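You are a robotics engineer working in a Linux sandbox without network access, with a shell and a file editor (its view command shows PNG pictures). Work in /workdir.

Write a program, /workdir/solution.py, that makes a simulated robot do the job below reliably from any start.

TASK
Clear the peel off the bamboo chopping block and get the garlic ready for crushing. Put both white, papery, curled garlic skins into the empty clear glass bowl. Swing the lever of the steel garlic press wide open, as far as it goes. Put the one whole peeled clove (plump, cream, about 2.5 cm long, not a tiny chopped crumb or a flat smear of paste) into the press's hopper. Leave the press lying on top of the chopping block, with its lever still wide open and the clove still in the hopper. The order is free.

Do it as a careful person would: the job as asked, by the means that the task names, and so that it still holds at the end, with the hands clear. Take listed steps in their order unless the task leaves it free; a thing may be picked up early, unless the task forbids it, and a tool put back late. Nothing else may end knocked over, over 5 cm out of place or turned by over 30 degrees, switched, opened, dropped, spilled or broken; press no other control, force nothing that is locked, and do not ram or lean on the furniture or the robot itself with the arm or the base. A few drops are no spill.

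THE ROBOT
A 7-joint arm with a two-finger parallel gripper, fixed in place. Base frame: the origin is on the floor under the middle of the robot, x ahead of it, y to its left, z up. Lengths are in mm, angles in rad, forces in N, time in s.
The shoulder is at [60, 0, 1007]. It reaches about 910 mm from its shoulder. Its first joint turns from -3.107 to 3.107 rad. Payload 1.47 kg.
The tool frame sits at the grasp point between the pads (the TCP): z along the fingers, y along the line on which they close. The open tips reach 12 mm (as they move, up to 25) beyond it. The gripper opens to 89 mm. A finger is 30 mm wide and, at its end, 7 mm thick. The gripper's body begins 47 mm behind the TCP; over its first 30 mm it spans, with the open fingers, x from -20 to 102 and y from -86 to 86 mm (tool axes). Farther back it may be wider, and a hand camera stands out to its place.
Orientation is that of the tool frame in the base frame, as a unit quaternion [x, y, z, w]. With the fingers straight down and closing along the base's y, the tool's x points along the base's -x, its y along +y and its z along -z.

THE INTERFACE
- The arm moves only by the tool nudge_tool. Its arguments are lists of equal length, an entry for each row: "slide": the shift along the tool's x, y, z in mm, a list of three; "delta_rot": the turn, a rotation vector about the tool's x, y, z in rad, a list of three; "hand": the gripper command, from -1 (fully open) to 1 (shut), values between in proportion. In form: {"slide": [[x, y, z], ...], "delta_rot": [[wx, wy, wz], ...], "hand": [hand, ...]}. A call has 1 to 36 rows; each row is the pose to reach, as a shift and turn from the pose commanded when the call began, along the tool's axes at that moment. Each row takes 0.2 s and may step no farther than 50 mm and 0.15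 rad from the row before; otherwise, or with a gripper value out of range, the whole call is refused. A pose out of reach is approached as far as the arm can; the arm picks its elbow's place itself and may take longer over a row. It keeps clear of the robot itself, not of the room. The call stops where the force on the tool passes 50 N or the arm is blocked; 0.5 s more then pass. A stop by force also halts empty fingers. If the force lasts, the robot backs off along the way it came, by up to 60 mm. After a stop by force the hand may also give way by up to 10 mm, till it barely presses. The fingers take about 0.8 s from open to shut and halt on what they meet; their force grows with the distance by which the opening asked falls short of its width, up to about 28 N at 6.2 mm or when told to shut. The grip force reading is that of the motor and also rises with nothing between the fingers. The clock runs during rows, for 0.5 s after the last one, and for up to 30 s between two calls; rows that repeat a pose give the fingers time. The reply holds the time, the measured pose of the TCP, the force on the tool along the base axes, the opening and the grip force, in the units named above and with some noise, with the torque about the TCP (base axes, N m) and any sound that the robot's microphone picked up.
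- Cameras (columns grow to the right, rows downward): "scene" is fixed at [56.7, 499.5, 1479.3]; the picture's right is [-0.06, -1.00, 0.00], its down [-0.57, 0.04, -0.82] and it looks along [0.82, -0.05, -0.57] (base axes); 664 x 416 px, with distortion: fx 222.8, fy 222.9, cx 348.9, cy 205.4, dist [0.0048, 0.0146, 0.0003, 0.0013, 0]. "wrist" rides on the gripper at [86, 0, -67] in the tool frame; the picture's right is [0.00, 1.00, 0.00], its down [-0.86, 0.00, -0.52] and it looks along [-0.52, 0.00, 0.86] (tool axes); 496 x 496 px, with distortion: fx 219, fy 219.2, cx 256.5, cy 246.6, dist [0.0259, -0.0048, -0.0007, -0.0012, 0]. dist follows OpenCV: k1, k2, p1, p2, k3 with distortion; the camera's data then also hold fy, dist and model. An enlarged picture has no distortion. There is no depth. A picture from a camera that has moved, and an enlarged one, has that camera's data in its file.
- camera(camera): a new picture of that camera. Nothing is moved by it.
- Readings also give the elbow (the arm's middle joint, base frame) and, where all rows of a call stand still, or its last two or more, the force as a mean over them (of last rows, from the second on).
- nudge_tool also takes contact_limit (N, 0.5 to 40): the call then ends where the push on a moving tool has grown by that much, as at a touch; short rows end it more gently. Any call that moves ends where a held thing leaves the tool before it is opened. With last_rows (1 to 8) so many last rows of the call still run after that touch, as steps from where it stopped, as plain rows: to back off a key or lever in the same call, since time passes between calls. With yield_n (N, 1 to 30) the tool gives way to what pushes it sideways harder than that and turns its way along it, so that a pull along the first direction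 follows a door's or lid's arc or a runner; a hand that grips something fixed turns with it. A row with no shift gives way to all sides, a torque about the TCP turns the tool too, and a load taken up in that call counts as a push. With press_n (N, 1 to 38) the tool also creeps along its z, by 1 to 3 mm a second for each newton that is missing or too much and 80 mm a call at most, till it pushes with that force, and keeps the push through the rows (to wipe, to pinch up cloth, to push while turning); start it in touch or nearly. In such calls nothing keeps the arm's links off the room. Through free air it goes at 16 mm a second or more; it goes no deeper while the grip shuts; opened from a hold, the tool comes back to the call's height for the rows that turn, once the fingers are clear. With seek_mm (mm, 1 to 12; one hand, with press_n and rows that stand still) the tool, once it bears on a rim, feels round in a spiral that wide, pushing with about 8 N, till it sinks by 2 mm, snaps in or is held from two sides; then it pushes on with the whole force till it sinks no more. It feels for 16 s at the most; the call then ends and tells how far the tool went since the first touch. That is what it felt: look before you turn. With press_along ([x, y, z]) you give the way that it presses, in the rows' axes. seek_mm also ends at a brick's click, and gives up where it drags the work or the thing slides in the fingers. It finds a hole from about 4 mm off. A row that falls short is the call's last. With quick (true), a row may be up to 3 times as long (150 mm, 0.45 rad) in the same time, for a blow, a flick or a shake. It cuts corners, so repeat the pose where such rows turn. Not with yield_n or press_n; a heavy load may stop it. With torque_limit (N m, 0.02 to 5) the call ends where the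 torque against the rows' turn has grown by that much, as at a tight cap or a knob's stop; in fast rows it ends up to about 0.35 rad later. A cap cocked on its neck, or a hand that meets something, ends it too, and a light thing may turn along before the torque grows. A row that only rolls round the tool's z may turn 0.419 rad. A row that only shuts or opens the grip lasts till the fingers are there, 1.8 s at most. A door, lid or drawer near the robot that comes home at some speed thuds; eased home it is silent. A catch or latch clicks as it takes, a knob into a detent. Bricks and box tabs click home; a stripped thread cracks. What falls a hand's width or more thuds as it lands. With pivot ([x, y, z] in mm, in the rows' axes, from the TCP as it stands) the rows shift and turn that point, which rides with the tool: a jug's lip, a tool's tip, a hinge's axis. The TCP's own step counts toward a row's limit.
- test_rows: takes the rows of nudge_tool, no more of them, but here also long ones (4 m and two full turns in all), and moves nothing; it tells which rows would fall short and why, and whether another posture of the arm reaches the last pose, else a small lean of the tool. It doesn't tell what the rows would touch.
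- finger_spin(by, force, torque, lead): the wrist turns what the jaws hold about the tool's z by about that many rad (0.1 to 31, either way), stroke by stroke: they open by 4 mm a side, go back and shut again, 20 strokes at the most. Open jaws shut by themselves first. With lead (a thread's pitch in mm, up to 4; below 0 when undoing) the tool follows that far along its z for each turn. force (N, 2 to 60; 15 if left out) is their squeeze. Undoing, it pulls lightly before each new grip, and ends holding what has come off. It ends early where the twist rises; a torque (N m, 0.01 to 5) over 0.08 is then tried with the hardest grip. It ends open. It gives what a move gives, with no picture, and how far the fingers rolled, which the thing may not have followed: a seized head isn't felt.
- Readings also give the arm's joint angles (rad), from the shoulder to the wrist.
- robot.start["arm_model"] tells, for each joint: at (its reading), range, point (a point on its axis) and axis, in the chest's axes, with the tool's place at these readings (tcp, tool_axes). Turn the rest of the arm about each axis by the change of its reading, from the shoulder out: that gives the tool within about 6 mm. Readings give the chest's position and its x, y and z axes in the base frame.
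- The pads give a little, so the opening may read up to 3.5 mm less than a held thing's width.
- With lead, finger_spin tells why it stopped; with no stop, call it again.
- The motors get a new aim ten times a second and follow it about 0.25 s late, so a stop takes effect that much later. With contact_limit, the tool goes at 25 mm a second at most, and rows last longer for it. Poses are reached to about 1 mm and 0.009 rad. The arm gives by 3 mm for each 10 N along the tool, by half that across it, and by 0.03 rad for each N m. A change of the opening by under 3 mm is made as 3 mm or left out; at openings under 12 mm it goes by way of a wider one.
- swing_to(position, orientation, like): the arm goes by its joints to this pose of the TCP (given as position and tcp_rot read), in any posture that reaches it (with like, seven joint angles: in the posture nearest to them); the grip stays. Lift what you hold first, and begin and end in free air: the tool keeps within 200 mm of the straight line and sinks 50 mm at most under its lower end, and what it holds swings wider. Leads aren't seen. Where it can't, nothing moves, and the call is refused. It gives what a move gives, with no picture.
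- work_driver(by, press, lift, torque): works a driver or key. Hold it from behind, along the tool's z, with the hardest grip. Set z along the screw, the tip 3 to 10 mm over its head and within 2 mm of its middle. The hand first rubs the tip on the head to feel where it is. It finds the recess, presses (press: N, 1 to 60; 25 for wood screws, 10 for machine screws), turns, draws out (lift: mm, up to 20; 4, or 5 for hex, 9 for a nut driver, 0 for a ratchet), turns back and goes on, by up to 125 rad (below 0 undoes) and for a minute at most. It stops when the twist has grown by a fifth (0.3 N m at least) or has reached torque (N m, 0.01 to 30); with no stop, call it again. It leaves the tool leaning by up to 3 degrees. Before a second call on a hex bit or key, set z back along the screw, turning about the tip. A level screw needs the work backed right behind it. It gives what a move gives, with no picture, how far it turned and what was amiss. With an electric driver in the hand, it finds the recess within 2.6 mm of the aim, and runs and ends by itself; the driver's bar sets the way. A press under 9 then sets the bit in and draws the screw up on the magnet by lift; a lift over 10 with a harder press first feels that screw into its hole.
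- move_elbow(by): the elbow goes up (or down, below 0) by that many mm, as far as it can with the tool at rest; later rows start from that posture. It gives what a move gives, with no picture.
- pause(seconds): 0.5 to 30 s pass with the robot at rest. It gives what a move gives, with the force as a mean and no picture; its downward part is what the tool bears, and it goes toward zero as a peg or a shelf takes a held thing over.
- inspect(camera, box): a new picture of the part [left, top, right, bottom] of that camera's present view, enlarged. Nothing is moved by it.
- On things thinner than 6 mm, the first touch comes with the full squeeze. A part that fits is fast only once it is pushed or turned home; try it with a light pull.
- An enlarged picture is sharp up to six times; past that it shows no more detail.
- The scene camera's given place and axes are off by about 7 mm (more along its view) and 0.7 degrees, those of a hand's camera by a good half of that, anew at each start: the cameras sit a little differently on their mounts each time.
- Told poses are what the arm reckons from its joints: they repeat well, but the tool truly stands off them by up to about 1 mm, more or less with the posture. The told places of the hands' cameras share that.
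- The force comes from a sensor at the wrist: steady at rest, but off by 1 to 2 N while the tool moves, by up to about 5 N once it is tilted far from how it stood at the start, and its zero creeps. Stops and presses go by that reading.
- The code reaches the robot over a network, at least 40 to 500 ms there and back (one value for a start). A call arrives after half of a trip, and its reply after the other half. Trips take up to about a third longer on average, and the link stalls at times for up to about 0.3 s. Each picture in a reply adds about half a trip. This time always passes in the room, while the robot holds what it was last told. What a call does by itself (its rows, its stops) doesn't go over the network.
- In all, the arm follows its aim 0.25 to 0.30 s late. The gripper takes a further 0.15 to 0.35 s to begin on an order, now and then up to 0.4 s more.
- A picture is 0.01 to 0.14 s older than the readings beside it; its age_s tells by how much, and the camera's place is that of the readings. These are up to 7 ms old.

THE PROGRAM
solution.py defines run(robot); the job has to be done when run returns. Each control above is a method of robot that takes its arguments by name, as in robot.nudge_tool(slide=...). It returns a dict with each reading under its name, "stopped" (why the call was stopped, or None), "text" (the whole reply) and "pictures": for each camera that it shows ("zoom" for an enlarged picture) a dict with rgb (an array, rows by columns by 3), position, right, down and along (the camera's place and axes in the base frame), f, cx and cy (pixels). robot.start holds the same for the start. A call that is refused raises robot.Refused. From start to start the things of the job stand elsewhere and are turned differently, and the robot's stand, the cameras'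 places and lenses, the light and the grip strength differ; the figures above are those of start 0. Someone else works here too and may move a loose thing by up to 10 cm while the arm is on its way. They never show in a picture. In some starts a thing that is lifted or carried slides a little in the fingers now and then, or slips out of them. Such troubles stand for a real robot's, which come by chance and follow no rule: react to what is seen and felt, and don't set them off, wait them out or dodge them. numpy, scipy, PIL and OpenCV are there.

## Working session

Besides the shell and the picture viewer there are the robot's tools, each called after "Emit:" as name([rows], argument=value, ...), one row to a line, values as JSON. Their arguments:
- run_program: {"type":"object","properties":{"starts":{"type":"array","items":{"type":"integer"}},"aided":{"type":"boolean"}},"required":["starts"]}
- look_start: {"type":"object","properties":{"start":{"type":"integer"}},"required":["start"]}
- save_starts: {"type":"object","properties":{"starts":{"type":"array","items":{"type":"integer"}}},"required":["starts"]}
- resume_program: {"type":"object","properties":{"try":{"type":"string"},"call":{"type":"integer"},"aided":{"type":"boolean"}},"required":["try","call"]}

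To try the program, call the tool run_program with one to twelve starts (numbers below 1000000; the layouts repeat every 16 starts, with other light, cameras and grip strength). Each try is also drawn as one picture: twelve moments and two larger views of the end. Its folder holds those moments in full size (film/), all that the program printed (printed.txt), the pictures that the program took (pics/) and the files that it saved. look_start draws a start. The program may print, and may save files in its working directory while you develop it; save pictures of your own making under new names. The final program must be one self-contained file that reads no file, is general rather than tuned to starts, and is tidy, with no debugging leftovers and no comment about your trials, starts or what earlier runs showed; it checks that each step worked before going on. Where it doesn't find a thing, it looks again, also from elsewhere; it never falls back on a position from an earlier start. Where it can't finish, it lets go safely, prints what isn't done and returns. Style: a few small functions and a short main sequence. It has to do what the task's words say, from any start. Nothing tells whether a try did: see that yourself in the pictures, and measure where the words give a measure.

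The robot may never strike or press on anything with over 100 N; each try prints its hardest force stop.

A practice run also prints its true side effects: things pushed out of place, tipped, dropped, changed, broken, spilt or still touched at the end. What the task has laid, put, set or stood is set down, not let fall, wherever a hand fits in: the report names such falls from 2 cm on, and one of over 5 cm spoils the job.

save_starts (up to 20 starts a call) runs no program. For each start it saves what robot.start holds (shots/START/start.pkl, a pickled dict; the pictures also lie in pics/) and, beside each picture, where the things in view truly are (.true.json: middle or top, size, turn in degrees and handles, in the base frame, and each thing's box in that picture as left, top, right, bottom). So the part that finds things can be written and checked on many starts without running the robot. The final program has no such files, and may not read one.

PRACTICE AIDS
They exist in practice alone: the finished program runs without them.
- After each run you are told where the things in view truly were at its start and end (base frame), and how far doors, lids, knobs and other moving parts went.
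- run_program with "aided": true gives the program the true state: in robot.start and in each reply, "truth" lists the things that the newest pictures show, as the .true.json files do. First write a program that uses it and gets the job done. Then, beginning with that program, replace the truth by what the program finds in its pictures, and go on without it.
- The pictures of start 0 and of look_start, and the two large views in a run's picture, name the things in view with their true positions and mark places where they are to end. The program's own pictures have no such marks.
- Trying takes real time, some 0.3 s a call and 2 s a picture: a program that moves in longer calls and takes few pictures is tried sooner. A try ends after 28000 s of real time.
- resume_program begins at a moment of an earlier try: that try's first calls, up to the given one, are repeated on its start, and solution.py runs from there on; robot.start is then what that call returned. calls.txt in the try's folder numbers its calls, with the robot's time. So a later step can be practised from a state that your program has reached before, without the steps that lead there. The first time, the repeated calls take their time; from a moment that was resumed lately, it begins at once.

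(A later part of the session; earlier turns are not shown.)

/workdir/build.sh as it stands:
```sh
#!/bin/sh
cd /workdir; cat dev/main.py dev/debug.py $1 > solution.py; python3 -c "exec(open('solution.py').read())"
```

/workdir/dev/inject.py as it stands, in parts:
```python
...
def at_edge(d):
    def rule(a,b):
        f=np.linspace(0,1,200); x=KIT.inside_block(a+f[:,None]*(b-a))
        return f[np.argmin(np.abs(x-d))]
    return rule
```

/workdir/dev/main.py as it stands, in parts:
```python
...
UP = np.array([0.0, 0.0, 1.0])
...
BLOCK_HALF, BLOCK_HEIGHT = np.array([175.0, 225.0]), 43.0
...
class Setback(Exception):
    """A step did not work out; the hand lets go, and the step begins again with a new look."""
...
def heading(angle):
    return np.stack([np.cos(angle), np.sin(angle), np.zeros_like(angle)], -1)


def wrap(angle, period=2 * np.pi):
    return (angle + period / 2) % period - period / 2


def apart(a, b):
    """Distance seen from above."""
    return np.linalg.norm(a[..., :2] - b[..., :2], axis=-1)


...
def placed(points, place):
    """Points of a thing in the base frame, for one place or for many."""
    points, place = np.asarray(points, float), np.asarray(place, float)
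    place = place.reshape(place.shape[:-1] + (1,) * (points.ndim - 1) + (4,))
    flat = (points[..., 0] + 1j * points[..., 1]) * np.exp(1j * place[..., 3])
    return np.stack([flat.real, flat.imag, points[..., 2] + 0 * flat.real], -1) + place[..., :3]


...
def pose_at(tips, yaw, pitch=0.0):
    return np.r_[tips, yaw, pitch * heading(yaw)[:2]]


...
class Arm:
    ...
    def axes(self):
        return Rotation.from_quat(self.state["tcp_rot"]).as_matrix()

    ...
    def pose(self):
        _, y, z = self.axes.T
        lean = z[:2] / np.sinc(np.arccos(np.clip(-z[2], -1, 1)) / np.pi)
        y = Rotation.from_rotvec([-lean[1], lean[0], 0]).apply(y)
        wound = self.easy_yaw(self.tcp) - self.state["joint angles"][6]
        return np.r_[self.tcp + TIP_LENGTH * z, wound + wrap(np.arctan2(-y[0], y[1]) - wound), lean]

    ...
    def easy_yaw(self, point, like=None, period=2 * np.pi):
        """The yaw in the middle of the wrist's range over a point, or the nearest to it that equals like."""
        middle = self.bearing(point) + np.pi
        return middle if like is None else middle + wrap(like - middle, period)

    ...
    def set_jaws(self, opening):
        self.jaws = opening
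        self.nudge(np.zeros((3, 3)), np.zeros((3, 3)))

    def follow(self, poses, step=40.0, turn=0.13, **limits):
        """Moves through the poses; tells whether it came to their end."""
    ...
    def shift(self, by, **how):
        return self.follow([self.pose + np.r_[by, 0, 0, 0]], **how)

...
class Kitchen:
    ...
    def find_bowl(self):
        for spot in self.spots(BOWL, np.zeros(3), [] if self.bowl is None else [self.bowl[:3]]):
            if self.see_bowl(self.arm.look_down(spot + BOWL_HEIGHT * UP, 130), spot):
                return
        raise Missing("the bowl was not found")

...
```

View /workdir/runs/027_start1002/film.png

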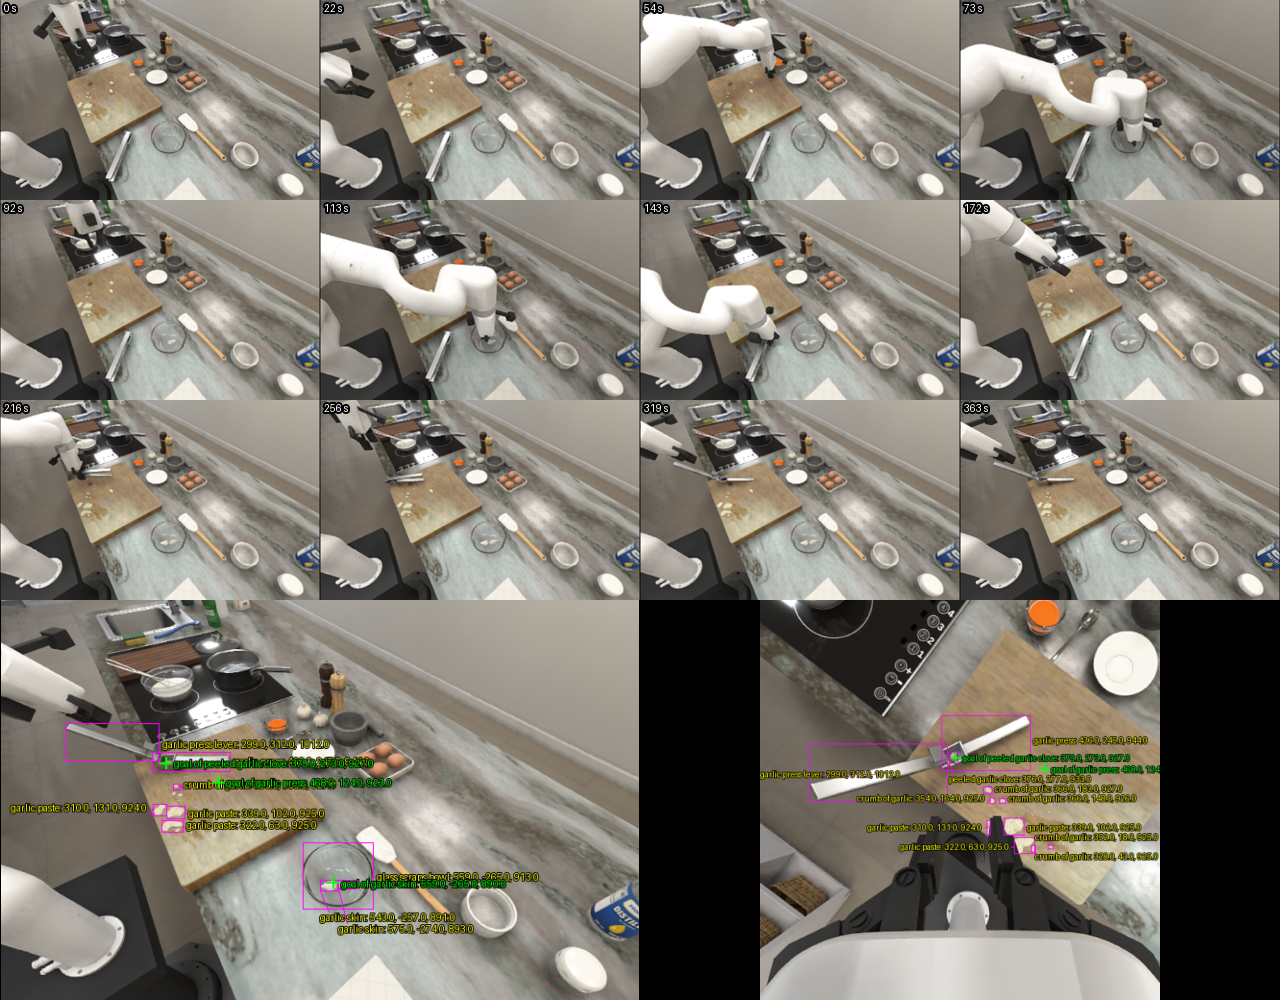

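```bash
cd /workdir; cat dev/inject.py > tmp/f1.py; cat >> tmp/f1.py <<'E'
FAULTS={('move_press',1,2):at_edge(10)}
def clear_skins(k):
    k.find_bowl(); return True
E
./build.sh tmp/f1.py
```

```text
(no output)
```

Emit:
run_program(starts=[23,26,131,28], aided=true)

```text
start 23: the program ran to its end; ended at 253 s after 108 calls; force stops 0; side effects: none; picture: runs/028_start23/film.png
truly, at the start (base frame, mm): garlic skin middle [637.0, 218.0, 929.0], turned 59.0 degrees; glass scraps bowl middle [597.0, -72.0, 913.0], turned -62.0 degrees; garlic skin middle [559.0, 306.0, 931.0], turned -125.0 degrees; garlic press lever middle [445.0, -243.0, 916.0], turned to -0.0 degrees (shut 0.0, open 140.0); peeled garlic clove middle [518.0, 274.0, 930.0], turned -90.0 degrees; garlic press hopper top [390.0, -261.0, 885.0], turned 18.0 degrees; garlic press middle [450.0, -242.0, 901.0], turned 18.0 degrees; chopping block top top [518.0, 274.0, 923.0], turned -90.0 degrees
truly, at the end (base frame, mm): garlic skin middle [637.0, 218.0, 929.0], turned 59.0 degrees; glass scraps bowl middle [597.0, -72.0, 913.0], turned -62.0 degrees; garlic skin middle [559.0, 306.0, 931.0], turned -125.0 degrees; garlic press lever middle [428.0, 52.0, 1012.0], turned to 140.0 degrees (shut 0.0, open 140.0); peeled garlic clove middle [437.0, 142.0, 933.0], turned -115.0 degrees; garlic press hopper top [437.0, 140.0, 927.0], turned 84.0 degrees; garlic press middle [444.0, 203.0, 944.0], turned 84.0 degrees; chopping block top top [518.0, 274.0, 923.0], turned -90.0 degrees; crumb of garlic middle [378.0, 193.0, 925.0], turned -90.0 degrees; crumb of garlic middle [402.0, 168.0, 925.0], turned -90.0 degrees; garlic paste middle [372.0, 213.0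, 925.0]; garlic paste middle [389.0, 252.0, 925.0]; garlic paste middle [360.0, 281.0, 924.0]; crumb of garlic middle [416.0, 298.0, 926.0], turned -90.0 degrees; crumb of garlic middle [404.0, 314.0, 925.0], turned -90.0 degrees; crumb of garlic middle [415.0, 333.0, 927.0], turned -90.0 degrees
truly, parts that move: garlic press lever turns from 0 (shut) to 140 (open) degrees: -0 at the start, -0 to 140 on the way, 140 at the end; top utensil unit drawer slides from 0 (shut) to 475 (open) mm: 0 at the start, 0 to 0 on the way, 0 at the end
Setback: injected.
Not done: both skins in the bowl.
end 240s, 23 pictures, elbow (1115.0, 192.9) q [1.2 1.2 1.4 2.5 0.6 2.3 2.3] swings 18 104s

start 26: the program ran to its end; ended at 220 s after 108 calls; force stops 0; side effects: none; picture: runs/028_start26/film.png
truly, at the start (base frame, mm): garlic skin middle [495.0, 187.0, 929.0], turned 110.0 degrees; glass scraps bowl middle [559.0, -265.0, 913.0], turned 165.0 degrees; garlic skin middle [618.0, 182.0, 931.0], turned 145.0 degrees; garlic press lever middle [376.0, -197.0, 916.0], turned to -0.0 degrees (shut 0.0, open 140.0); peeled garlic clove middle [467.0, 124.0, 930.0], turned -90.0 degrees; garlic press hopper top [419.0, -158.0, 885.0], turned -138.0 degrees; garlic press middle [372.0, -200.0, 901.0], turned -138.0 degrees; chopping block top top [468.0, 124.0, 923.0], turned -90.0 degrees; crumb of garlic middle [351.0, 18.0, 925.0], turned -90.0 degrees; crumb of garlic middle [328.0, 43.0, 925.0], turned -90.0 degrees; garlic paste middle [322.0, 63.0, 925.0]; garlic paste middle [339.0, 102.0, 925.0]; bamboo chopping block middle [468.0, 124.0, 901.0], turned -90.0 degrees; garlic paste middle [310.0, 131.0, 924.0]; crumb of garlic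 middle [366.0, 148.0, 926.0], turned -90.0 degrees; crumb of garlic middle [354.0, 164.0, 925.0], turned -90.0 degrees
truly, at the end (base frame, mm): garlic skin middle [495.0, 187.0, 929.0], turned 110.0 degrees; glass scraps bowl middle [559.0, -265.0, 913.0], turned 165.0 degrees; garlic skin middle [618.0, 182.0, 931.0], turned 145.0 degrees; garlic press lever middle [450.0, -93.0, 1012.0], turned to 140.0 degrees (shut 0.0, open 140.0); peeled garlic clove middle [488.0, -17.0, 933.0], turned -21.0 degrees; garlic press hopper top [488.0, -13.0, 927.0], turned 65.0 degrees; garlic press middle [515.0, 44.0, 944.0], turned 65.0 degrees; chopping block top top [468.0, 124.0, 923.0], turned -90.0 degrees; crumb of garlic middle [351.0, 18.0, 925.0], turned -90.0 degrees; crumb of garlic middle [328.0, 43.0, 925.0], turned -90.0 degrees; garlic paste middle [322.0, 63.0, 925.0]; garlic paste middle [339.0, 102.0, 925.0]; garlic paste middle [310.0, 131.0, 924.0]; crumb of garlic middle [366.0, 148.0, 926.0], turned -90.0 degrees; crumb of garlic middle [354.0, 164.0, 925.0], turned -90.0 degrees; crumb of garlic middle [365.0, 183.0, 927.0], turned -90.0 degrees
truly, parts that move: garlic press lever turns from 0 (shut) to 140 (open) degrees: -0 at the start, -0 to 140 on the way, 140 at the end; hob power key slides from 0 (shut) to 2 (open) mm: -0 at the start, -0 to -0 on the way, -0 at the end
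Setback: injected.
Not done: both skins in the bowl.
end 207s, 23 pictures, elbow (1118.0, 269.1) q [1.  1.3 1.5 2.5 0.5 2.2 2.2] swings 18 87s

start 131: the program ran to its end; ended at 241 s after 108 calls; force stops 0; side effects: none; picture: runs/028_start131/film.png
truly, at the start (base frame, mm): garlic skin middle [674.0, 280.0, 929.0], turned 65.0 degrees; glass scraps bowl middle [627.0, -132.0, 913.0], turned 85.0 degrees; garlic skin middle [560.0, 233.0, 931.0], turned -16.0 degrees; garlic press lever middle [441.0, -182.0, 916.0], turned to -0.0 degrees (shut 0.0, open 140.0); peeled garlic clove middle [517.0, 224.0, 930.0], turned -90.0 degrees; garlic press hopper top [498.0, -186.0, 885.0], turned 176.0 degrees; garlic press middle [435.0, -182.0, 901.0], turned 176.0 degrees; chopping block top top [518.0, 224.0, 923.0], turned -90.0 degrees; garlic paste middle [360.0, 231.0, 924.0]; crumb of garlic middle [404.0, 264.0, 925.0], turned -90.0 degrees; garlic paste middle [389.0, 202.0, 925.0]; crumb of garlic middle [415.0, 283.0, 927.0], turned -90.0 degrees; crumb of garlic middle [416.0, 248.0, 926.0], turned -90.0 degrees; garlic paste middle [372.0, 163.0, 925.0]; bamboo chopping block middle [518.0, 224.0, 901.0], turned -90.0 degrees
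truly, at the end (base frame, mm): garlic skin middle [674.0, 280.0, 929.0], turned 65.0 degrees; glass scraps bowl middle [627.0, -132.0, 913.0], turned 85.0 degrees; garlic skin middle [560.0, 233.0, 931.0], turned -16.0 degrees; garlic press lever middle [433.0, 20.0, 1012.0], turned to 140.0 degrees (shut 0.0, open 140.0); peeled garlic clove middle [441.0, 112.0, 933.0], turned -25.0 degrees; garlic press hopper top [441.0, 109.0, 927.0], turned 85.0 degrees; garlic press middle [446.0, 171.0, 944.0], turned 85.0 degrees; chopping block top top [518.0, 224.0, 923.0], turned -90.0 degrees; crumb of garlic middle [378.0, 143.0, 925.0], turned -90.0 degrees; crumb of garlic middle [401.0, 118.0, 925.0], turned -90.0 degrees; garlic paste middle [372.0, 163.0, 925.0]; garlic paste middle [389.0, 202.0, 925.0]; garlic paste middle [360.0, 231.0, 924.0]; crumb of garlic middle [416.0, 248.0, 926.0], turned -90.0 degrees; crumb of garlic middle [404.0, 264.0, 925.0], turned -90.0 degrees; crumb of garlic middle [415.0, 283.0, 927.0], turned -90.0 degrees
truly, parts that move: garlic press lever turns from 0 (shut) to 140 (open) degrees: -0 at the start, -0 to 140 on the way, 140 at the end
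Setback: injected.
Not done: both skins in the bowl.
end 229s, 23 pictures, elbow (1119.0, 195.7) q [1.3 1.2 1.5 2.4 0.6 2.3 2.3] swings 18 100s

start 28: the program ran to its end; ended at 239 s after 111 calls; force stops 0; side effects: none; picture: runs/028_start28/film.png
truly, at the start (base frame, mm): garlic skin middle [628.0, -33.0, 929.0], turned 144.0 degrees; glass scraps bowl middle [709.0, -230.0, 913.0], turned -114.0 degrees; garlic skin middle [578.0, -1.0, 931.0], turned -89.0 degrees; garlic press lever middle [497.0, -294.0, 916.0], turned to -0.0 degrees (shut 0.0, open 140.0); peeled garlic clove middle [617.0, 174.0, 930.0], turned -90.0 degrees; garlic press hopper top [474.0, -347.0, 885.0], turned 67.0 degrees; garlic press middle [499.0, -289.0, 901.0], turned 67.0 degrees; chopping block top top [618.0, 174.0, 923.0], turned -90.0 degrees; garlic paste middle [472.0, 113.0, 925.0]; garlic paste middle [489.0, 151.0, 925.0]; garlic paste middle [460.0, 181.0, 924.0]; crumb of garlic middle [516.0, 198.0, 926.0], turned -90.0 degrees; crumb of garlic middle [504.0, 214.0, 925.0], turned -90.0 degrees; crumb of garlic middle [515.0, 233.0, 927.0], turned -90.0 degrees; bamboo chopping block middle [618.0, 174.0, 901.0], turned -90.0 degrees
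truly, at the end (base frame, mm): garlic skin middle [628.0, -33.0, 929.0], turned 144.0 degrees; glass scraps bowl middle [709.0, -230.0, 913.0], turned -114.0 degrees; garlic skin middle [578.0, -1.0, 931.0], turned -89.0 degrees; garlic press lever middle [449.0, -71.0, 1012.0], turned to 140.0 degrees (shut 0.0, open 140.0); peeled garlic clove middle [491.0, 13.0, 933.0], turned -28.0 degrees; garlic press hopper top [487.0, 8.0, 927.0], turned 64.0 degrees; garlic press middle [515.0, 65.0, 944.0], turned 64.0 degrees; chopping block top top [618.0, 174.0, 923.0], turned -90.0 degrees; crumb of garlic middle [478.0, 93.0, 925.0], turned -90.0 degrees; garlic paste middle [472.0, 113.0, 925.0]; crumb of garlic middle [502.0, 68.0, 925.0], turned -90.0 degrees; garlic paste middle [489.0, 151.0, 925.0]; garlic paste middle [460.0, 181.0, 924.0]; crumb of garlic middle [516.0, 198.0, 926.0], turned -90.0 degrees; crumb of garlic middle [504.0, 214.0, 925.0], turned -90.0 degrees; crumb of garlic middle [515.0, 233.0, 927.0], turned -90.0 degrees
truly, parts that move: garlic press lever turns from 0 (shut) to 140 (open) degrees: -0 at the start, -0 to 140 on the way, 140 at the end; top utensil unit drawer slides from 0 (shut) to 475 (open) mm: 0 at the start, 0 to 0 on the way, 0 at the end; second utensil unit drawer slides from 0 (shut) to 475 (open) mm: 0 at the start, 0 to 0 on the way, 0 at the end
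Setback: injected.
Not done: both skins in the bowl.
end 226s, 24 pictures, elbow (1119.0, 266.1) q [0.9 1.  1.4 2.4 0.5 2.2 2.3] swings 20 101s
```

```bash
cd /workdir; for r in 23 26 131 28; do echo == $r; sed -n '/INJECTED/,/swing_lever/p' runs/028_start$r/log.txt | cut -c1-170 | grep -v "  bit "; done
```

```text
== 23
   INJECTED drop at [428.3  58.9 962.5   4.4] inside block 11.0
Setback: injected.
      REFUSED swing_to it found no way there; nothing moved
      ~garlic press now (448.0, 112.0, 944.0) [(70.0, 0)]
   press [418.01  29.37 923.15   1.23] 0.62 0.4 lie 0 0 lever 0 loaded False err [0.4 0.2] 0.2deg true lever -0.0 tilt 0
[113s #46] move_press [436.88 122.93 923.15   1.48]
   there? True 0.38 [-0.25  0.75  0.   -0.  ] err [1.  0.7] 0.1deg true lever -0.0 tilt 0
   lower -0.0 [439.5 153.8 929.1] lean 0.2 q7 -1.114 open 34.0 28.0
      ~garlic press now (445.0, 211.0, 944.0) [(85.0, 0)]
      ~garlic skin now (559.0, 306.0, 931.0) [(-125.0, 0)]
   press [436.71 123.47 923.15   1.48] 0.62 0.41 lie 0 0 lever 0 loaded False err [0.4 0.2] -0.2deg true lever -0.0 tilt 0
[143s #61] swing_lever
== 26
   INJECTED drop at [450.4 -91.7 963.3   2.6] inside block 10.0
Setback: injected.
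      REFUSED swing_to it found no way there; nothing moved
      ~garlic press now (401.0, -63.0, 944.0) [(150.0, 0)]
   press [ 477.41 -108.17  923.39    2.61] 0.6 0.36 lie 0 0 lever 0 loaded False err [-0.4 -0.3] -0.4deg true lever -0.0 tilt 0
[88s #46] move_press [477.34 -36.54 923.39   1.13]
   there? True 0.47 [-1.25 -1.25  0.   -0.01] err [0.  1.3] -0.7deg true lever -0.0 tilt 0
   lower 1.0 [491.2  -8.5 930.4] lean 0.3 q7 1.957 open 34.0 27.5
      ~garlic press now (515.0, 44.0, 944.0) [(65.0, 0)]
   press [478.13 -36.05 923.39   1.13] 0.65 0.44 lie 0 0 lever 0 loaded False err [ 0.  -0.2] -0.1deg true lever -0.0 tilt 0
[119s #61] swing_lever
== 131
   INJECTED drop at [459.1   8.7 964.    2. ] inside block 10.0
Setback: injected.
      REFUSED swing_to it found no way there; nothing moved
      ~garlic press now (429.0, 56.0, 945.0) [(112.0, 1)]
   press [461.81 -26.27 923.27   1.94] 0.6 0.41 lie 0 0 lever 0 loaded False err [ 0.7 -0.5] -0.9deg true lever -0.0 tilt 1
[102s #46] move_press [438.62  83.68 923.27   1.48]
   there? True 0.46 [-0.5 -1.5  0.   0. ] err [-0.5  0.6] -0.7deg true lever -0.0 tilt 1
   lower 0.5 [441.3 113.9 929.8] lean 0.3 q7 1.89 open 34.1 27.5
      ~garlic press now (446.0, 171.0, 944.0) [(85.0, 0)]
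   press [438.96  83.47 923.27   1.48] 0.62 0.4 lie 0 0 lever 0 loaded False err [0.5 0.1] -0.0deg true lever -0.0 tilt 0
[133s #61] swing_lever
== 28
   INJECTED drop at [486.7 -39.9 963.2   1.1] inside block 10.0
Setback: injected.
      ~garlic press now (510.0, 12.0, 944.0) [(65.0, 0)]
      REFUSED swing_to it found no way there; nothing moved
   press [471.41 -66.4  922.66   1.12] 0.61 0.43 lie 0 0 lever 0 loaded False err [0.3 0.4] -0.8deg true lever -0.0 tilt 0
[110s #50] move_press [476.6  -15.39 922.66   1.13]
   there? True 0.41 [-0.75  0.5   0.    0.01] err [0.4 1.5] -0.5deg true lever -0.0 tilt 0
   lower 0.7 [489.8  13.1 929.4] lean 0.2 q7 -1.101 open 34.1 27.5
      ~garlic press now (514.0, 64.0, 944.0) [(65.0, 0)]
   press [476.14 -14.65 922.66   1.13] 0.65 0.42 lie 0 0 lever 0 loaded False err [0.9 1.2] -0.4deg true lever -0.0 tilt 0
[137s #65] swing_lever
```

```bash
cd /workdir; cat > dev/inject2.py <<'E'

# ======== practice only: puts the press into awkward lies on its first carry ========
_carry=Arm.carry; N=[0]
def clear_skins(k):
    k.find_bowl(); return True
def carry(arm,tips,yaw=None,**how):
    if 'move_press' in [f.name for f in traceback.extract_stack()]: N[0]+=1
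    if N[0]!=2: return _carry(arm,tips,yaw,**how)
    N[0]+=1; k=KIT; key=min(MODES,key=lambda p:apart(np.array(p),k.press)); mode,roll=MODES[key]
    head=k.press[3]
    if mode!='flat':
        edge=placed([-60,-BLOCK_HALF[1],0],k.block); want=-np.pi/2+0.3 if mode=='hopper' else np.pi/2+0.3
        tips=np.r_[edge[:2]+(0,8 if mode=='hopper' else -85),arm.pose[2]]
        turn=wrap(want-head); cand=[t for t in(turn,turn-2*np.pi,turn+2*np.pi)]
        turn=min(cand,key=lambda t:abs(arm.pose[3]+t-arm.easy_yaw(tips))); _carry(arm,tips,arm.pose[3]+turn); head=want
    p=arm.pose; p[4:]=roll*heading(head+np.pi/2)[:2]; arm.follow([p])
    arm.shift(-70*UP,step=5,contact_limit=2)
    arm.set_jaws(60); arm.shift(-60*arm.axes[:,2]); p=arm.pose; p[2]+=60; p[4:]=0; arm.follow([p])
    print('   INJECTED',mode,roll,arm.pose.round(1)); arm.follow([pose_at(np.r_[tips[:2] if mode!='flat' else k.press[:2],k.block[2]+95],arm.pose[3])])
    raise Setback('injected')
Arm.carry=carry
E
cat dev/inject2.py > tmp/f1.py; cat >> tmp/f1.py <<'E'
MODES={(366,-269):('flat',0.9),(443,-134):('hopper',0),(523,-188):('flat',-0.9),(464,-370):('handle',0)}
E
./build.sh tmp/f1.py
```

```text
(no output)
```

Emit:
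run_program(starts=[23,26,131,28], aided=true)

```text
start 23: the program ran to its end; ended at 386 s after 154 calls; force stops 0; side effects: none; picture: runs/029_start23/film.png
truly, at the start (base frame, mm): garlic skin middle [637.0, 218.0, 929.0], turned 59.0 degrees; glass scraps bowl middle [597.0, -72.0, 913.0], turned -62.0 degrees; garlic skin middle [559.0, 306.0, 931.0], turned -125.0 degrees; garlic press lever middle [445.0, -243.0, 916.0], turned to -0.0 degrees (shut 0.0, open 140.0); peeled garlic clove middle [518.0, 274.0, 930.0], turned -90.0 degrees; garlic press hopper top [390.0, -261.0, 885.0], turned 18.0 degrees; garlic press middle [450.0, -242.0, 901.0], turned 18.0 degrees; chopping block top top [518.0, 274.0, 923.0], turned -90.0 degrees
truly, at the end (base frame, mm): garlic skin middle [637.0, 218.0, 929.0], turned 59.0 degrees; glass scraps bowl middle [597.0, -72.0, 913.0], turned -62.0 degrees; garlic skin middle [559.0, 306.0, 931.0], turned -125.0 degrees; garlic press lever middle [428.0, 53.0, 1012.0], turned to 140.0 degrees (shut 0.0, open 140.0); peeled garlic clove middle [438.0, 133.0, 934.0], turned -155.0 degrees; garlic press hopper top [438.0, 141.0, 927.0], turned 83.0 degrees; garlic press middle [446.0, 204.0, 944.0], turned 83.0 degrees; chopping block top top [518.0, 274.0, 923.0], turned -90.0 degrees; crumb of garlic middle [402.0, 168.0, 925.0], turned -90.0 degrees; crumb of garlic middle [378.0, 193.0, 925.0], turned -90.0 degrees; garlic paste middle [372.0, 213.0, 925.0]; garlic paste middle [389.0, 252.0, 925.0]; garlic paste middle [360.0, 281.0, 924.0]; crumb of garlic middle [416.0, 298.0, 926.0], turned -90.0 degrees; crumb of garlic middle [404.0, 314.0, 925.0], turned -90.0 degrees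; crumb of garlic middle [414.0, 331.0, 927.0], turned -90.0 degrees
truly, parts that move: garlic press lever turns from 0 (shut) to 140 (open) degrees: -0 at the start, -0 to 140 on the way, 140 at the end; top utensil unit drawer slides from 0 (shut) to 475 (open) mm: 0 at the start, 0 to 0 on the way, 0 at the end; second utensil unit drawer slides from 0 (shut) to 475 (open) mm: 0 at the start, 0 to 0 on the way, 0 at the end; dial turns from 0 (shut) to 355 (open) degrees: 0 at the start, 0 to 0 on the way, 0 at the end; plus key slides from 0 (shut) to 2 (open) mm: -0 at the start, -0 to -0 on the way, -0 at the end; front right zone key slides from 0 (shut) to 2 (open) mm: -0 at the start, -0 to -0 on the way, -0 at the end; front left zone key slides from 0 (shut) to 2 (open) mm: -0 at the start, -0 to -0 on the way, -0 at the end
Setback: injected.
Setback: the press is no longer where it was.
Not done: both skins in the bowl.
end 371s, 30 pictures, elbow (1116.1, 196.1) q [1.2 1.  1.4 2.5 2.  2.3 2.3] swings 26 164s

start 26: the program ran to its end; ended at 393 s after 144 calls; force stops 0; side effects: garlic press lever was not taken as far as it goes; picture: runs/029_start26/film.png
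truly, at the start (base frame, mm): garlic skin middle [495.0, 187.0, 929.0], turned 110.0 degrees; glass scraps bowl middle [559.0, -265.0, 913.0], turned 165.0 degrees; garlic skin middle [618.0, 182.0, 931.0], turned 145.0 degrees; garlic press lever middle [376.0, -197.0, 916.0], turned to -0.0 degrees (shut 0.0, open 140.0); peeled garlic clove middle [467.0, 124.0, 930.0], turned -90.0 degrees; garlic press hopper top [419.0, -158.0, 885.0], turned -138.0 degrees; garlic press middle [372.0, -200.0, 901.0], turned -138.0 degrees; chopping block top top [468.0, 124.0, 923.0], turned -90.0 degrees; crumb of garlic middle [351.0, 18.0, 925.0], turned -90.0 degrees; crumb of garlic middle [328.0, 43.0, 925.0], turned -90.0 degrees; garlic paste middle [322.0, 63.0, 925.0]; garlic paste middle [339.0, 102.0, 925.0]; bamboo chopping block middle [468.0, 124.0, 901.0], turned -90.0 degrees; garlic paste middle [310.0, 131.0, 924.0]; crumb of garlic middle [366.0, 148.0, 926.0], turned -90.0 degrees; crumb of garlic middle [354.0, 164.0, 925.0], turned -90.0 degrees
truly, at the end (base frame, mm): garlic skin middle [495.0, 187.0, 929.0], turned 110.0 degrees; glass scraps bowl middle [559.0, -265.0, 913.0], turned 165.0 degrees; garlic skin middle [618.0, 182.0, 931.0], turned 145.0 degrees; garlic press lever middle [433.0, -160.0, 943.0], turned to -0.0 degrees (shut 0.0, open 140.0); peeled garlic clove middle [467.0, 124.0, 930.0], turned -90.0 degrees; garlic press hopper top [423.0, -97.0, 929.0], turned -79.0 degrees; garlic press middle [434.0, -161.0, 927.0], turned -79.0 degrees; chopping block top top [468.0, 124.0, 923.0], turned -90.0 degrees; garlic paste middle [322.0, 63.0, 925.0]; garlic paste middle [339.0, 102.0, 925.0]; bamboo chopping block middle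 [468.0, 124.0, 901.0], turned -90.0 degrees; crumb of garlic middle [366.0, 148.0, 926.0], turned -90.0 degrees; garlic paste middle [310.0, 131.0, 924.0]; crumb of garlic middle [365.0, 183.0, 927.0], turned -90.0 degrees; silicone spatula middle [695.0, -320.0, 886.0], turned 91.0 degrees
truly, parts that move: garlic press lever turns from 0 (shut) to 140 (open) degrees: -0 at the start, -0 to -0 on the way, -0 at the end; hob power key slides from 0 (shut) to 2 (open) mm: -0 at the start, -0 to -0 on the way, -0 at the end
Setback: injected.
Setback: the press is no longer where it was.
Setback: the fingers landed on the press.
Not done: both skins in the bowl, the press on the block, the lever wide open, the clove in the hopper.
end 393s, 27 pictures, elbow (1144.9, -200.9) q [1.  1.3 0.3 2.5 0.4 1.8 2.1] swings 32 254s

start 131: the program ran to its end; ended at 353 s after 147 calls; force stops 0; side effects: none; picture: runs/029_start131/film.png
truly, at the start (base frame, mm): garlic skin middle [674.0, 280.0, 929.0], turned 65.0 degrees; glass scraps bowl middle [627.0, -132.0, 913.0], turned 85.0 degrees; garlic skin middle [560.0, 233.0, 931.0], turned -16.0 degrees; garlic press lever middle [441.0, -182.0, 916.0], turned to -0.0 degrees (shut 0.0, open 140.0); peeled garlic clove middle [517.0, 224.0, 930.0], turned -90.0 degrees; garlic press hopper top [498.0, -186.0, 885.0], turned 176.0 degrees; garlic press middle [435.0, -182.0, 901.0], turned 176.0 degrees; chopping block top top [518.0, 224.0, 923.0], turned -90.0 degrees; garlic paste middle [360.0, 231.0, 924.0]; crumb of garlic middle [404.0, 264.0, 925.0], turned -90.0 degrees; garlic paste middle [389.0, 202.0, 925.0]; crumb of garlic middle [415.0, 283.0, 927.0], turned -90.0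 degrees; crumb of garlic middle [416.0, 248.0, 926.0], turned -90.0 degrees; garlic paste middle [372.0, 163.0, 925.0]; bamboo chopping block middle [518.0, 224.0, 901.0], turned -90.0 degrees
truly, at the end (base frame, mm): garlic skin middle [674.0, 280.0, 929.0], turned 65.0 degrees; glass scraps bowl middle [627.0, -132.0, 913.0], turned 85.0 degrees; garlic skin middle [554.0, 232.0, 931.0], turned -16.0 degrees; garlic press lever middle [430.0, 13.0, 1012.0], turned to 140.0 degrees (shut 0.0, open 140.0); peeled garlic clove middle [440.0, 104.0, 933.0], turned -60.0 degrees; garlic press hopper top [440.0, 101.0, 927.0], turned 83.0 degrees; garlic press middle [448.0, 163.0, 944.0], turned 83.0 degrees; chopping block top top [518.0, 224.0, 923.0], turned -90.0 degrees; crumb of garlic middle [378.0, 143.0, 925.0], turned -90.0 degrees; crumb of garlic middle [402.0, 118.0, 925.0], turned -90.0 degrees; garlic paste middle [372.0, 163.0, 925.0]; garlic paste middle [389.0, 202.0, 925.0]; garlic paste middle [360.0, 231.0, 924.0]; crumb of garlic middle [416.0, 248.0, 926.0], turned -90.0 degrees; crumb of garlic middle [404.0, 264.0, 925.0], turned -90.0 degrees; crumb of garlic middle [415.0, 283.0, 927.0], turned -90.0 degrees
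truly, parts that move: garlic press lever turns from 0 (shut) to 140 (open) degrees: -0 at the start, -0 to 140 on the way, 140 at the end
Setback: injected.
Setback: the fingers landed on the press.
Not done: both skins in the bowl.
end 338s, 28 pictures, elbow (1108.9, 204.0) q [1.3 1.1 1.5 2.5 2.4 2.3 2.3] swings 23 137s

start 28: the program ran to its end; ended at 266 s after 127 calls; force stops 0; side effects: garlic paste was pushed out of place; garlic paste was pushed out of place; garlic paste was pushed out of place; picture: runs/029_start28/film.png
truly, at the start (base frame, mm): garlic skin middle [628.0, -33.0, 929.0], turned 144.0 degrees; glass scraps bowl middle [709.0, -230.0, 913.0], turned -114.0 degrees; garlic skin middle [578.0, -1.0, 931.0], turned -89.0 degrees; garlic press lever middle [497.0, -294.0, 916.0], turned to -0.0 degrees (shut 0.0, open 140.0); peeled garlic clove middle [617.0, 174.0, 930.0], turned -90.0 degrees; garlic press hopper top [474.0, -347.0, 885.0], turned 67.0 degrees; garlic press middle [499.0, -289.0, 901.0], turned 67.0 degrees; chopping block top top [618.0, 174.0, 923.0], turned -90.0 degrees; garlic paste middle [472.0, 113.0, 925.0]; garlic paste middle [489.0, 151.0, 925.0]; garlic paste middle [460.0, 181.0, 924.0]; crumb of garlic middle [516.0, 198.0, 926.0], turned -90.0 degrees; crumb of garlic middle [504.0, 214.0, 925.0], turned -90.0 degrees; crumb of garlic middle [515.0, 233.0, 927.0], turned -90.0 degrees; bamboo chopping block middle [618.0, 174.0, 901.0], turned -90.0 degrees
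truly, at the end (base frame, mm): garlic skin middle [613.0, 11.0, 929.0], turned 139.0 degrees; glass scraps bowl middle [709.0, -230.0, 913.0], turned -114.0 degrees; garlic skin middle [587.0, 47.0, 931.0], turned -99.0 degrees; garlic press lever middle [539.0, -39.0, 1012.0], turned to 140.0 degrees (shut 0.0, open 140.0); peeled garlic clove middle [546.0, 43.0, 935.0], turned -44.0 degrees; garlic press hopper top [548.0, 49.0, 927.0], turned 84.0 degrees; garlic press middle [554.0, 112.0, 944.0], turned 84.0 degrees; chopping block top top [621.0, 219.0, 923.0], turned -95.0 degrees; crumb of garlic middle [497.0, 122.0, 925.0], turned -95.0 degrees; crumb of garlic middle [476.0, 149.0, 925.0], turned -95.0 degrees; garlic paste middle [470.0, 172.0, 925.0]; garlic paste middle [491.0, 208.0, 925.0]; garlic paste middle [465.0, 240.0, 924.0]; crumb of garlic middle [522.0, 250.0, 926.0], turned -95.0 degrees; crumb of garlic middle [511.0, 267.0, 925.0], turned -95.0 degrees; crumb of garlic middle [525.0, 285.0, 927.0], turned -95.0 degrees
truly, parts that move: garlic press lever turns from 0 (shut) to 140 (open) degrees: -0 at the start, -0 to 140 on the way, 140 at the end; top utensil unit drawer slides from 0 (shut) to 475 (open) mm: 0 at the start, 0 to 0 on the way, 0 at the end; second utensil unit drawer slides from 0 (shut) to 475 (open) mm: 0 at the start, 0 to 0 on the way, 0 at the end
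Setback: what was carried slipped out.
Setback: injected.
Not done: both skins in the bowl.
end 252s, 26 pictures, elbow (1105.9, 238.0) q [1.  1.1 0.8 2.4 1.4 2.4 2.1] swings 22 110s
```

```bash
cd /workdir; for r in 23 26 131 28; do echo == $r; sed -n '/INJECTED/,/swing_lever/p' runs/029_start$r/log.txt | cut -c1-170 | grep -v "  bit " | head -30; done
```

```text
== 23
   INJECTED flat 0.9 [ 410.8 -303.9  997.5    3.5    0.     0. ]
Setback: injected.
      REFUSED swing_to it found no way there; nothing moved
      ~garlic press now (456.0, -267.0, 895.0) [(20.0, 90)]
   press [ 366.97 -278.96  880.49    0.35] 0.58 0.5 lie 1 0 lever 0 loaded False err [-0.  35.2] 0.2deg true lever -0.0 tilt 90
[97s #46] move_press [587.17 363.06 923.49   2.87]
   there? True 0.52 [-2.5   0.75  0.   -0.01] err [-2.1 36.4] -0.6deg true lever -0.0 tilt 90
   lower -0.8 [526.6 405.4 929.1] lean 0.4 q7 -1.958 open 37.3 27.3
      ~garlic press now (508.0, 406.0, 938.0) [(164.0, 90)]
      ~garlic skin now (559.0, 306.0, 931.0) [(-125.0, 0)]
   press [587.49 362.43 923.49   2.86] 0.69 0.5 lie 1 0 lever 0 loaded False err [-0.1 34.9] -0.1deg true lever -0.0 tilt 90
[146s #61] roll_upright
   there? False 0.55 [-5.25  1.75  0.    0.01] err [ 5.4 34.9] 0.5deg true lever -0.0 tilt 90
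Setback: the press is no longer where it was.
   press [587.45 362.29 923.49   2.86] 0.69 0.46 lie 1 0 lever 0 loaded False err [-0.1 34.9] -0.2deg true lever -0.0 tilt 90
[172s #69] roll_upright
   there? True 0.35 [-31.75   8.25   0.     0.01] err [32.7 36. ] 0.2deg true lever -0.0 tilt 90
      ~garlic press now (502.0, 378.0, 944.0) [(156.0, 0)]
   press [581.44 341.5  923.49   2.71] 0.65 0.46 lie 0 0 lever 0 loaded False err [0.3 0.5] -0.5deg true lever -0.0 tilt 0
[214s #81] move_press [437.38 122.93 923.49   1.48]
      ~garlic press now (600.0, 392.0, 944.0) [(151.0, 0)]
   there? False 0.08 [4.25 5.   0.   0.05] err [78.8 51.1] 7.6deg true lever -0.0 tilt 0
Setback: the press is no longer where it was.
   press [677.24 350.02 923.49   2.64] 0.67 0.49 lie 0 0 lever 0 loaded False err [0.7 0.5] 0.2deg true lever -0.0 tilt 0
[238s #92] move_press [437.38 122.93 923.49   1.48]
   there? True 0.46 [-0.25 -1.25  0.   -0.01] err [0.3 1.5] -0.3deg true lever -0.0 tilt 0
   lower -1.2 [440.4 153.6 928.3] lean 0.0 q7 2.072 open 34.0 28.6
      ~garlic press now (446.0, 211.0, 944.0) [(84.0, 0)]
   press [436.96 123.72 923.49   1.47] 0.63 0.42 lie 0 0 lever 0 loaded False err [0.6 1.1] -0.0deg true lever -0.0 tilt 0
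[273s #107] swing_lever
== 26
   INJECTED hopper 0 [ 406.3  -93.3 1049.     5.     0.     0. ]
Setback: injected.
      REFUSED swing_to it found no way there; nothing moved
      ~garlic press now (420.0, -150.0, 929.0) [(-74.0, 19)]
   press [407.38 -73.57 879.89   4.93] 0.51 0.49 lie 0 0 lever 0 loaded False err [2.7 9.6] -3.3deg true lever -0.0 tilt 19
[93s #50] move_press [477.34 -36.54 922.89   1.13]
   there? False 0.12 [-10.    -3.25   0.     0.03] err [ 3.1 -0. ] -1.3deg true lever -0.0 tilt 19
Setback: the press is no longer where it was.
   press [407.89 -72.6  879.89   4.93] 0.51 0.49 lie 0 0 lever 0 loaded False err [ 1.9 10.3] -3.6deg true lever -0.0 tilt 19
[118s #58] move_press [477.34 -36.54 922.89   1.13]
   there? True 0.14 [ -13.   -159.      0.     -3.23] err [101.5 -40.7] 171.3deg true lever -0.0 tilt 19
Setback: the fingers landed on the press.
   press [409.4  -72.67 879.89   4.91] 0.51 0.44 lie 0 0 lever 0 loaded False err [ 0.7 10.1] -3.5deg true lever -0.0 tilt 18
[147s #67] move_press [477.34 -36.54 922.89   1.13]
   there? True 0.14 [ -13.5  -172.      0.     -3.22] err [113.6 -42.4] 171.9deg true lever -0.0 tilt 18
Setback: the fingers landed on the press.
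   press [411.65 -72.91 879.89   4.9 ] 0.52 0.49 lie 0 0 lever 0 loaded False err [ 0.7 10.3] -3.4deg true lever -0.0 tilt 18
[176s #76] move_press [477.34 -36.54 922.89   1.13]
   there? False 0.07 [-8.5  -2.5   0.   -0.01] err [1.1 1.1] -4.2deg true lever -0.0 tilt 18
Setback: the press is no longer where it was.
   press [411.56 -72.82 879.89   4.9 ] 0.51 0.48 lie 0 0 lever 0 loaded False err [ 0.6 10.2] -3.4deg true lever -0.0 tilt 18
[203s #84] move_press [477.34 -36.54 922.89   1.13]
   there? True 0.1 [   3.75 -196.75    0.     -3.17] err [142.6 -29.9] 174.7deg true lever -0.0 tilt 18
Setback: the fingers landed on the press.
      ~garlic press now (432.0, -160.0, 927.0) [(-77.0, 17)]
   press [425.71 -81.72 879.89   4.87] 0.51 0.47 lie 0 0 lever 0 loaded False err [ 2.5 10.7] -3.9deg true lever -0.0 tilt 17
[233s #93] move_press [477.34 -36.54 922.89   1.13]
   there? False 0.08 [-6.  2.  0.  0.] err [-0.8  5.4] -3.7deg true lever -0.0 tilt 17
Setback: the press is no longer where it was.
   press [423.59 -80.35 879.89   4.88] 0.52 0.47 lie 0 0 lever 0 loaded False err [0.7 9.2] -3.3deg true lever -0.0 tilt 17
== 131
   INJECTED flat -0.9 [ 489.1 -231.8  995.6    3.1   -0.    -0. ]
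Setback: injected.
      REFUSED swing_to it found no way there; nothing moved
      ~garlic press now (431.0, -211.0, 895.0) [(168.0, 90)]
   press [ 521.73 -209.17  880.3     2.93] 0.68 0.52 lie -1 0 lever 0 loaded False err [ -1.3 -35.9] 0.1deg true lever 0.0 tilt 90
[91s #46] move_press [618.72 253.84 923.3    4.61]
   there? True 0.69 [-2.25  1.    0.    0.01] err [  1.1 -36.2] 0.4deg true lever 0.0 tilt 90
   lower 0.8 [636.7 182.1 930.5] lean 0.2 q7 -1.044 open 36.9 27.4
      ~garlic press now (630.0, 164.0, 938.0) [(-95.0, 90)]
   press [619.16 253.84 923.3    4.62] 0.64 0.41 lie -1 0 lever 0 loaded False err [ -0.9 -34.1] -0.1deg true lever -0.0 tilt 90
[136s #61] roll_upright
   there? True 0.55 [ 0.25 -2.5   0.   -0.01] err [  1.6 -33.8] -0.6deg true lever -0.0 tilt 90
      ~garlic press now (601.0, 166.0, 944.0) [(-88.0, 0)]
   press [598.69 254.29 923.3    4.74] 0.65 0.47 lie 0 0 lever 0 loaded False err [-0.3  0.6] -0.1deg true lever -0.0 tilt 0
[179s #74] move_press [438.87  83.68 923.3    1.48]
   there? True 0.64 [-0.25 -0.25  0.    0.  ] err [-0.   0.5] 0.1deg true lever -0.0 tilt 0
Setback: the fingers landed on the press.
      ~garlic skin now (554.0, 232.0, 931.0) [(-16.0, 0)]
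   press [598.56 254.32 923.3    4.75] 0.64 0.46 lie 0 0 lever 0 loaded False err [-0.3  0.6] -0.0deg true lever -0.0 tilt 0
[202s #84] move_press [438.87  83.68 923.3    1.48]
   there? True 0.65 [ 0.25 -0.25  0.    0.  ] err [-0.   0.8] 0.1deg true lever -0.0 tilt 0
   lower 0.5 [441.5 114.3 929.8] lean 0.3 q7 -1.187 open 34.1 28.0
      ~garlic press now (447.0, 171.0, 944.0) [(84.0, 0)]
   press [438.96  83.97 923.3    1.47] 0.63 0.41 lie 0 0 lever 0 loaded False err [1.  0.2] 0.1deg true lever -0.0 tilt 0
[241s #100] swing_lever
== 28
   INJECTED handle 0 [ 558.8 -135.3 1006.6    1.9   -0.    -0. ]
Setback: injected.
      ~garlic press now (538.0, -89.0, 901.0) [(113.0, 0)]
      ~peeled garlic clove now (621.0, 218.0, 930.0) [(-95.0, 0)]
      ~garlic skin now (567.0, 48.0, 931.0) [(-94.0, 0)]
      ~garlic skin now (613.0, 11.0, 929.0) [(139.0, 0)]
      REFUSED swing_to it found no way there; nothing moved
   press [ 571.93 -169.26  879.76    1.97] 0.63 0.43 lie 0 0 lever 0 loaded False err [1.1 0.7] 0.0deg true lever -0.0 tilt 0
[134s #66] move_press [546.88  24.56 922.76   1.48]
   there? True 0.53 [-0.75 -1.75  0.   -0.  ] err [-0.2  2. ] -0.2deg true lever -0.0 tilt 0
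   lower -0.3 [549.5  55.1 928.5] lean 0.2 q7 1.782 open 34.1 27.9
      ~garlic press now (555.0, 111.0, 944.0) [(85.0, 0)]
      ~garlic skin now (587.0, 47.0, 931.0) [(-99.0, 0)]
   press [546.21  23.85 922.76   1.48] 0.62 0.44 lie 0 0 lever 0 loaded False err [0.8 0.7] -0.4deg true lever -0.0 tilt 0
[164s #81] swing_lever
```

```bash
cd /workdir; sed -n '1,/INJECTED/p' runs/029_start28/log.txt | cut -c1-170 | grep -v "  bit "; sed -n '28,56p' runs/029_start28/calls.txt | tr '\n' ';'; echo; sed -n '/roll_upright/,$p' runs/029_start131/log.txt | head -12 | cut -c1-150 >/dev/null; ls runs/029_start28 runs/029_start28/film
```

```text
block [617.   174.5  922.76  -0.  ] score 0.46 mount [ 1.433 -0.176 -7.447 -0.001 -0.004  0.001] [[618.0, 174.0, 923.0]]
   bowl [ 708. -230.  880.] 0.87 [-1.2  0.2]
   press [ 463.53 -368.19  879.76    1.16] 0.59 0.39 lie 0 0 lever 0 loaded False err [1.1 1.9] -0.4deg true lever -0.0 tilt 0
[49s #30] move_press [546.88  24.56 922.76   1.48]
   there? True 0.53 [-1.5  -1.25  0.   -0.  ] err [-0.6  2.7] -0.6deg true lever -0.0 tilt 0
      STOP row 6: the held thing left the tool; the commande [ 475. -340.  988.] 0.0 20.9
Setback: what was carried slipped out.
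   press [ 479.15 -378.06  879.76    1.34] 0.58 0.4 lie 0 0 lever 0 loaded False err [0.7 0.9] -0.4deg true lever -0.0 tilt 1
[71s #42] move_press [546.88  24.56 922.76   1.48]
   there? True 0.59 [-1.   -1.25  0.    0.  ] err [-0.7  1.5] -0.4deg true lever -0.0 tilt 1
      SHORT [ -2.61 -11.72   0.2    0.02  -0.    -0.01] [ 554.22 -147.17  886.4     1.88   -0.     -0.01] [-0.39  0.21  0.11  1.95 -0.05  0.98  1.  ]
   INJECTED handle 0 [ 558.8 -135.3 1006.6    1.9   -0.    -0. ]
28 48.3 s swing_to;29 49.3 s nudge_tool;30 49.4 s inspect;31 55.4 s swing_to;32 57.3 s nudge_tool;33 57.4 s inspect;34 58.6 s nudge_tool;35 61.0 s nudge_tool;36 62.9 s nudge_tool;37 64.6 s nudge_tool;38 66.5 s nudge_tool;39 68.1 s nudge_tool;40 70.4 s swing_to;41 71.4 s nudge_tool;42 71.5 s inspect;43 77.4 s swing_to;44 79.2 s nudge_tool;45 79.3 s inspect;46 80.5 s nudge_tool;47 83.0 s nudge_tool;48 85.2 s nudge_tool;49 88.3 s nudge_tool;50 89.1 s nudge_tool;51 90.0 s nudge_tool;52 91.0 s nudge_tool;53 92.7 s nudge_tool;54 93.7 s nudge_tool;55 94.8 s nudge_tool;56 95.6 s nudge_tool;
runs/029_start28:
calls.txt
film
film.png
log.txt
pics
printed.txt
shots.pkl
solution.py

runs/029_start28/film:
00_0s.png
01_22s.png
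02_34s.png
03_55s.png
04_72s.png
05_88s.png
06_101s.png
07_140s.png
08_171s.png
09_208s.png
10_232s.png
11_266s.png
```

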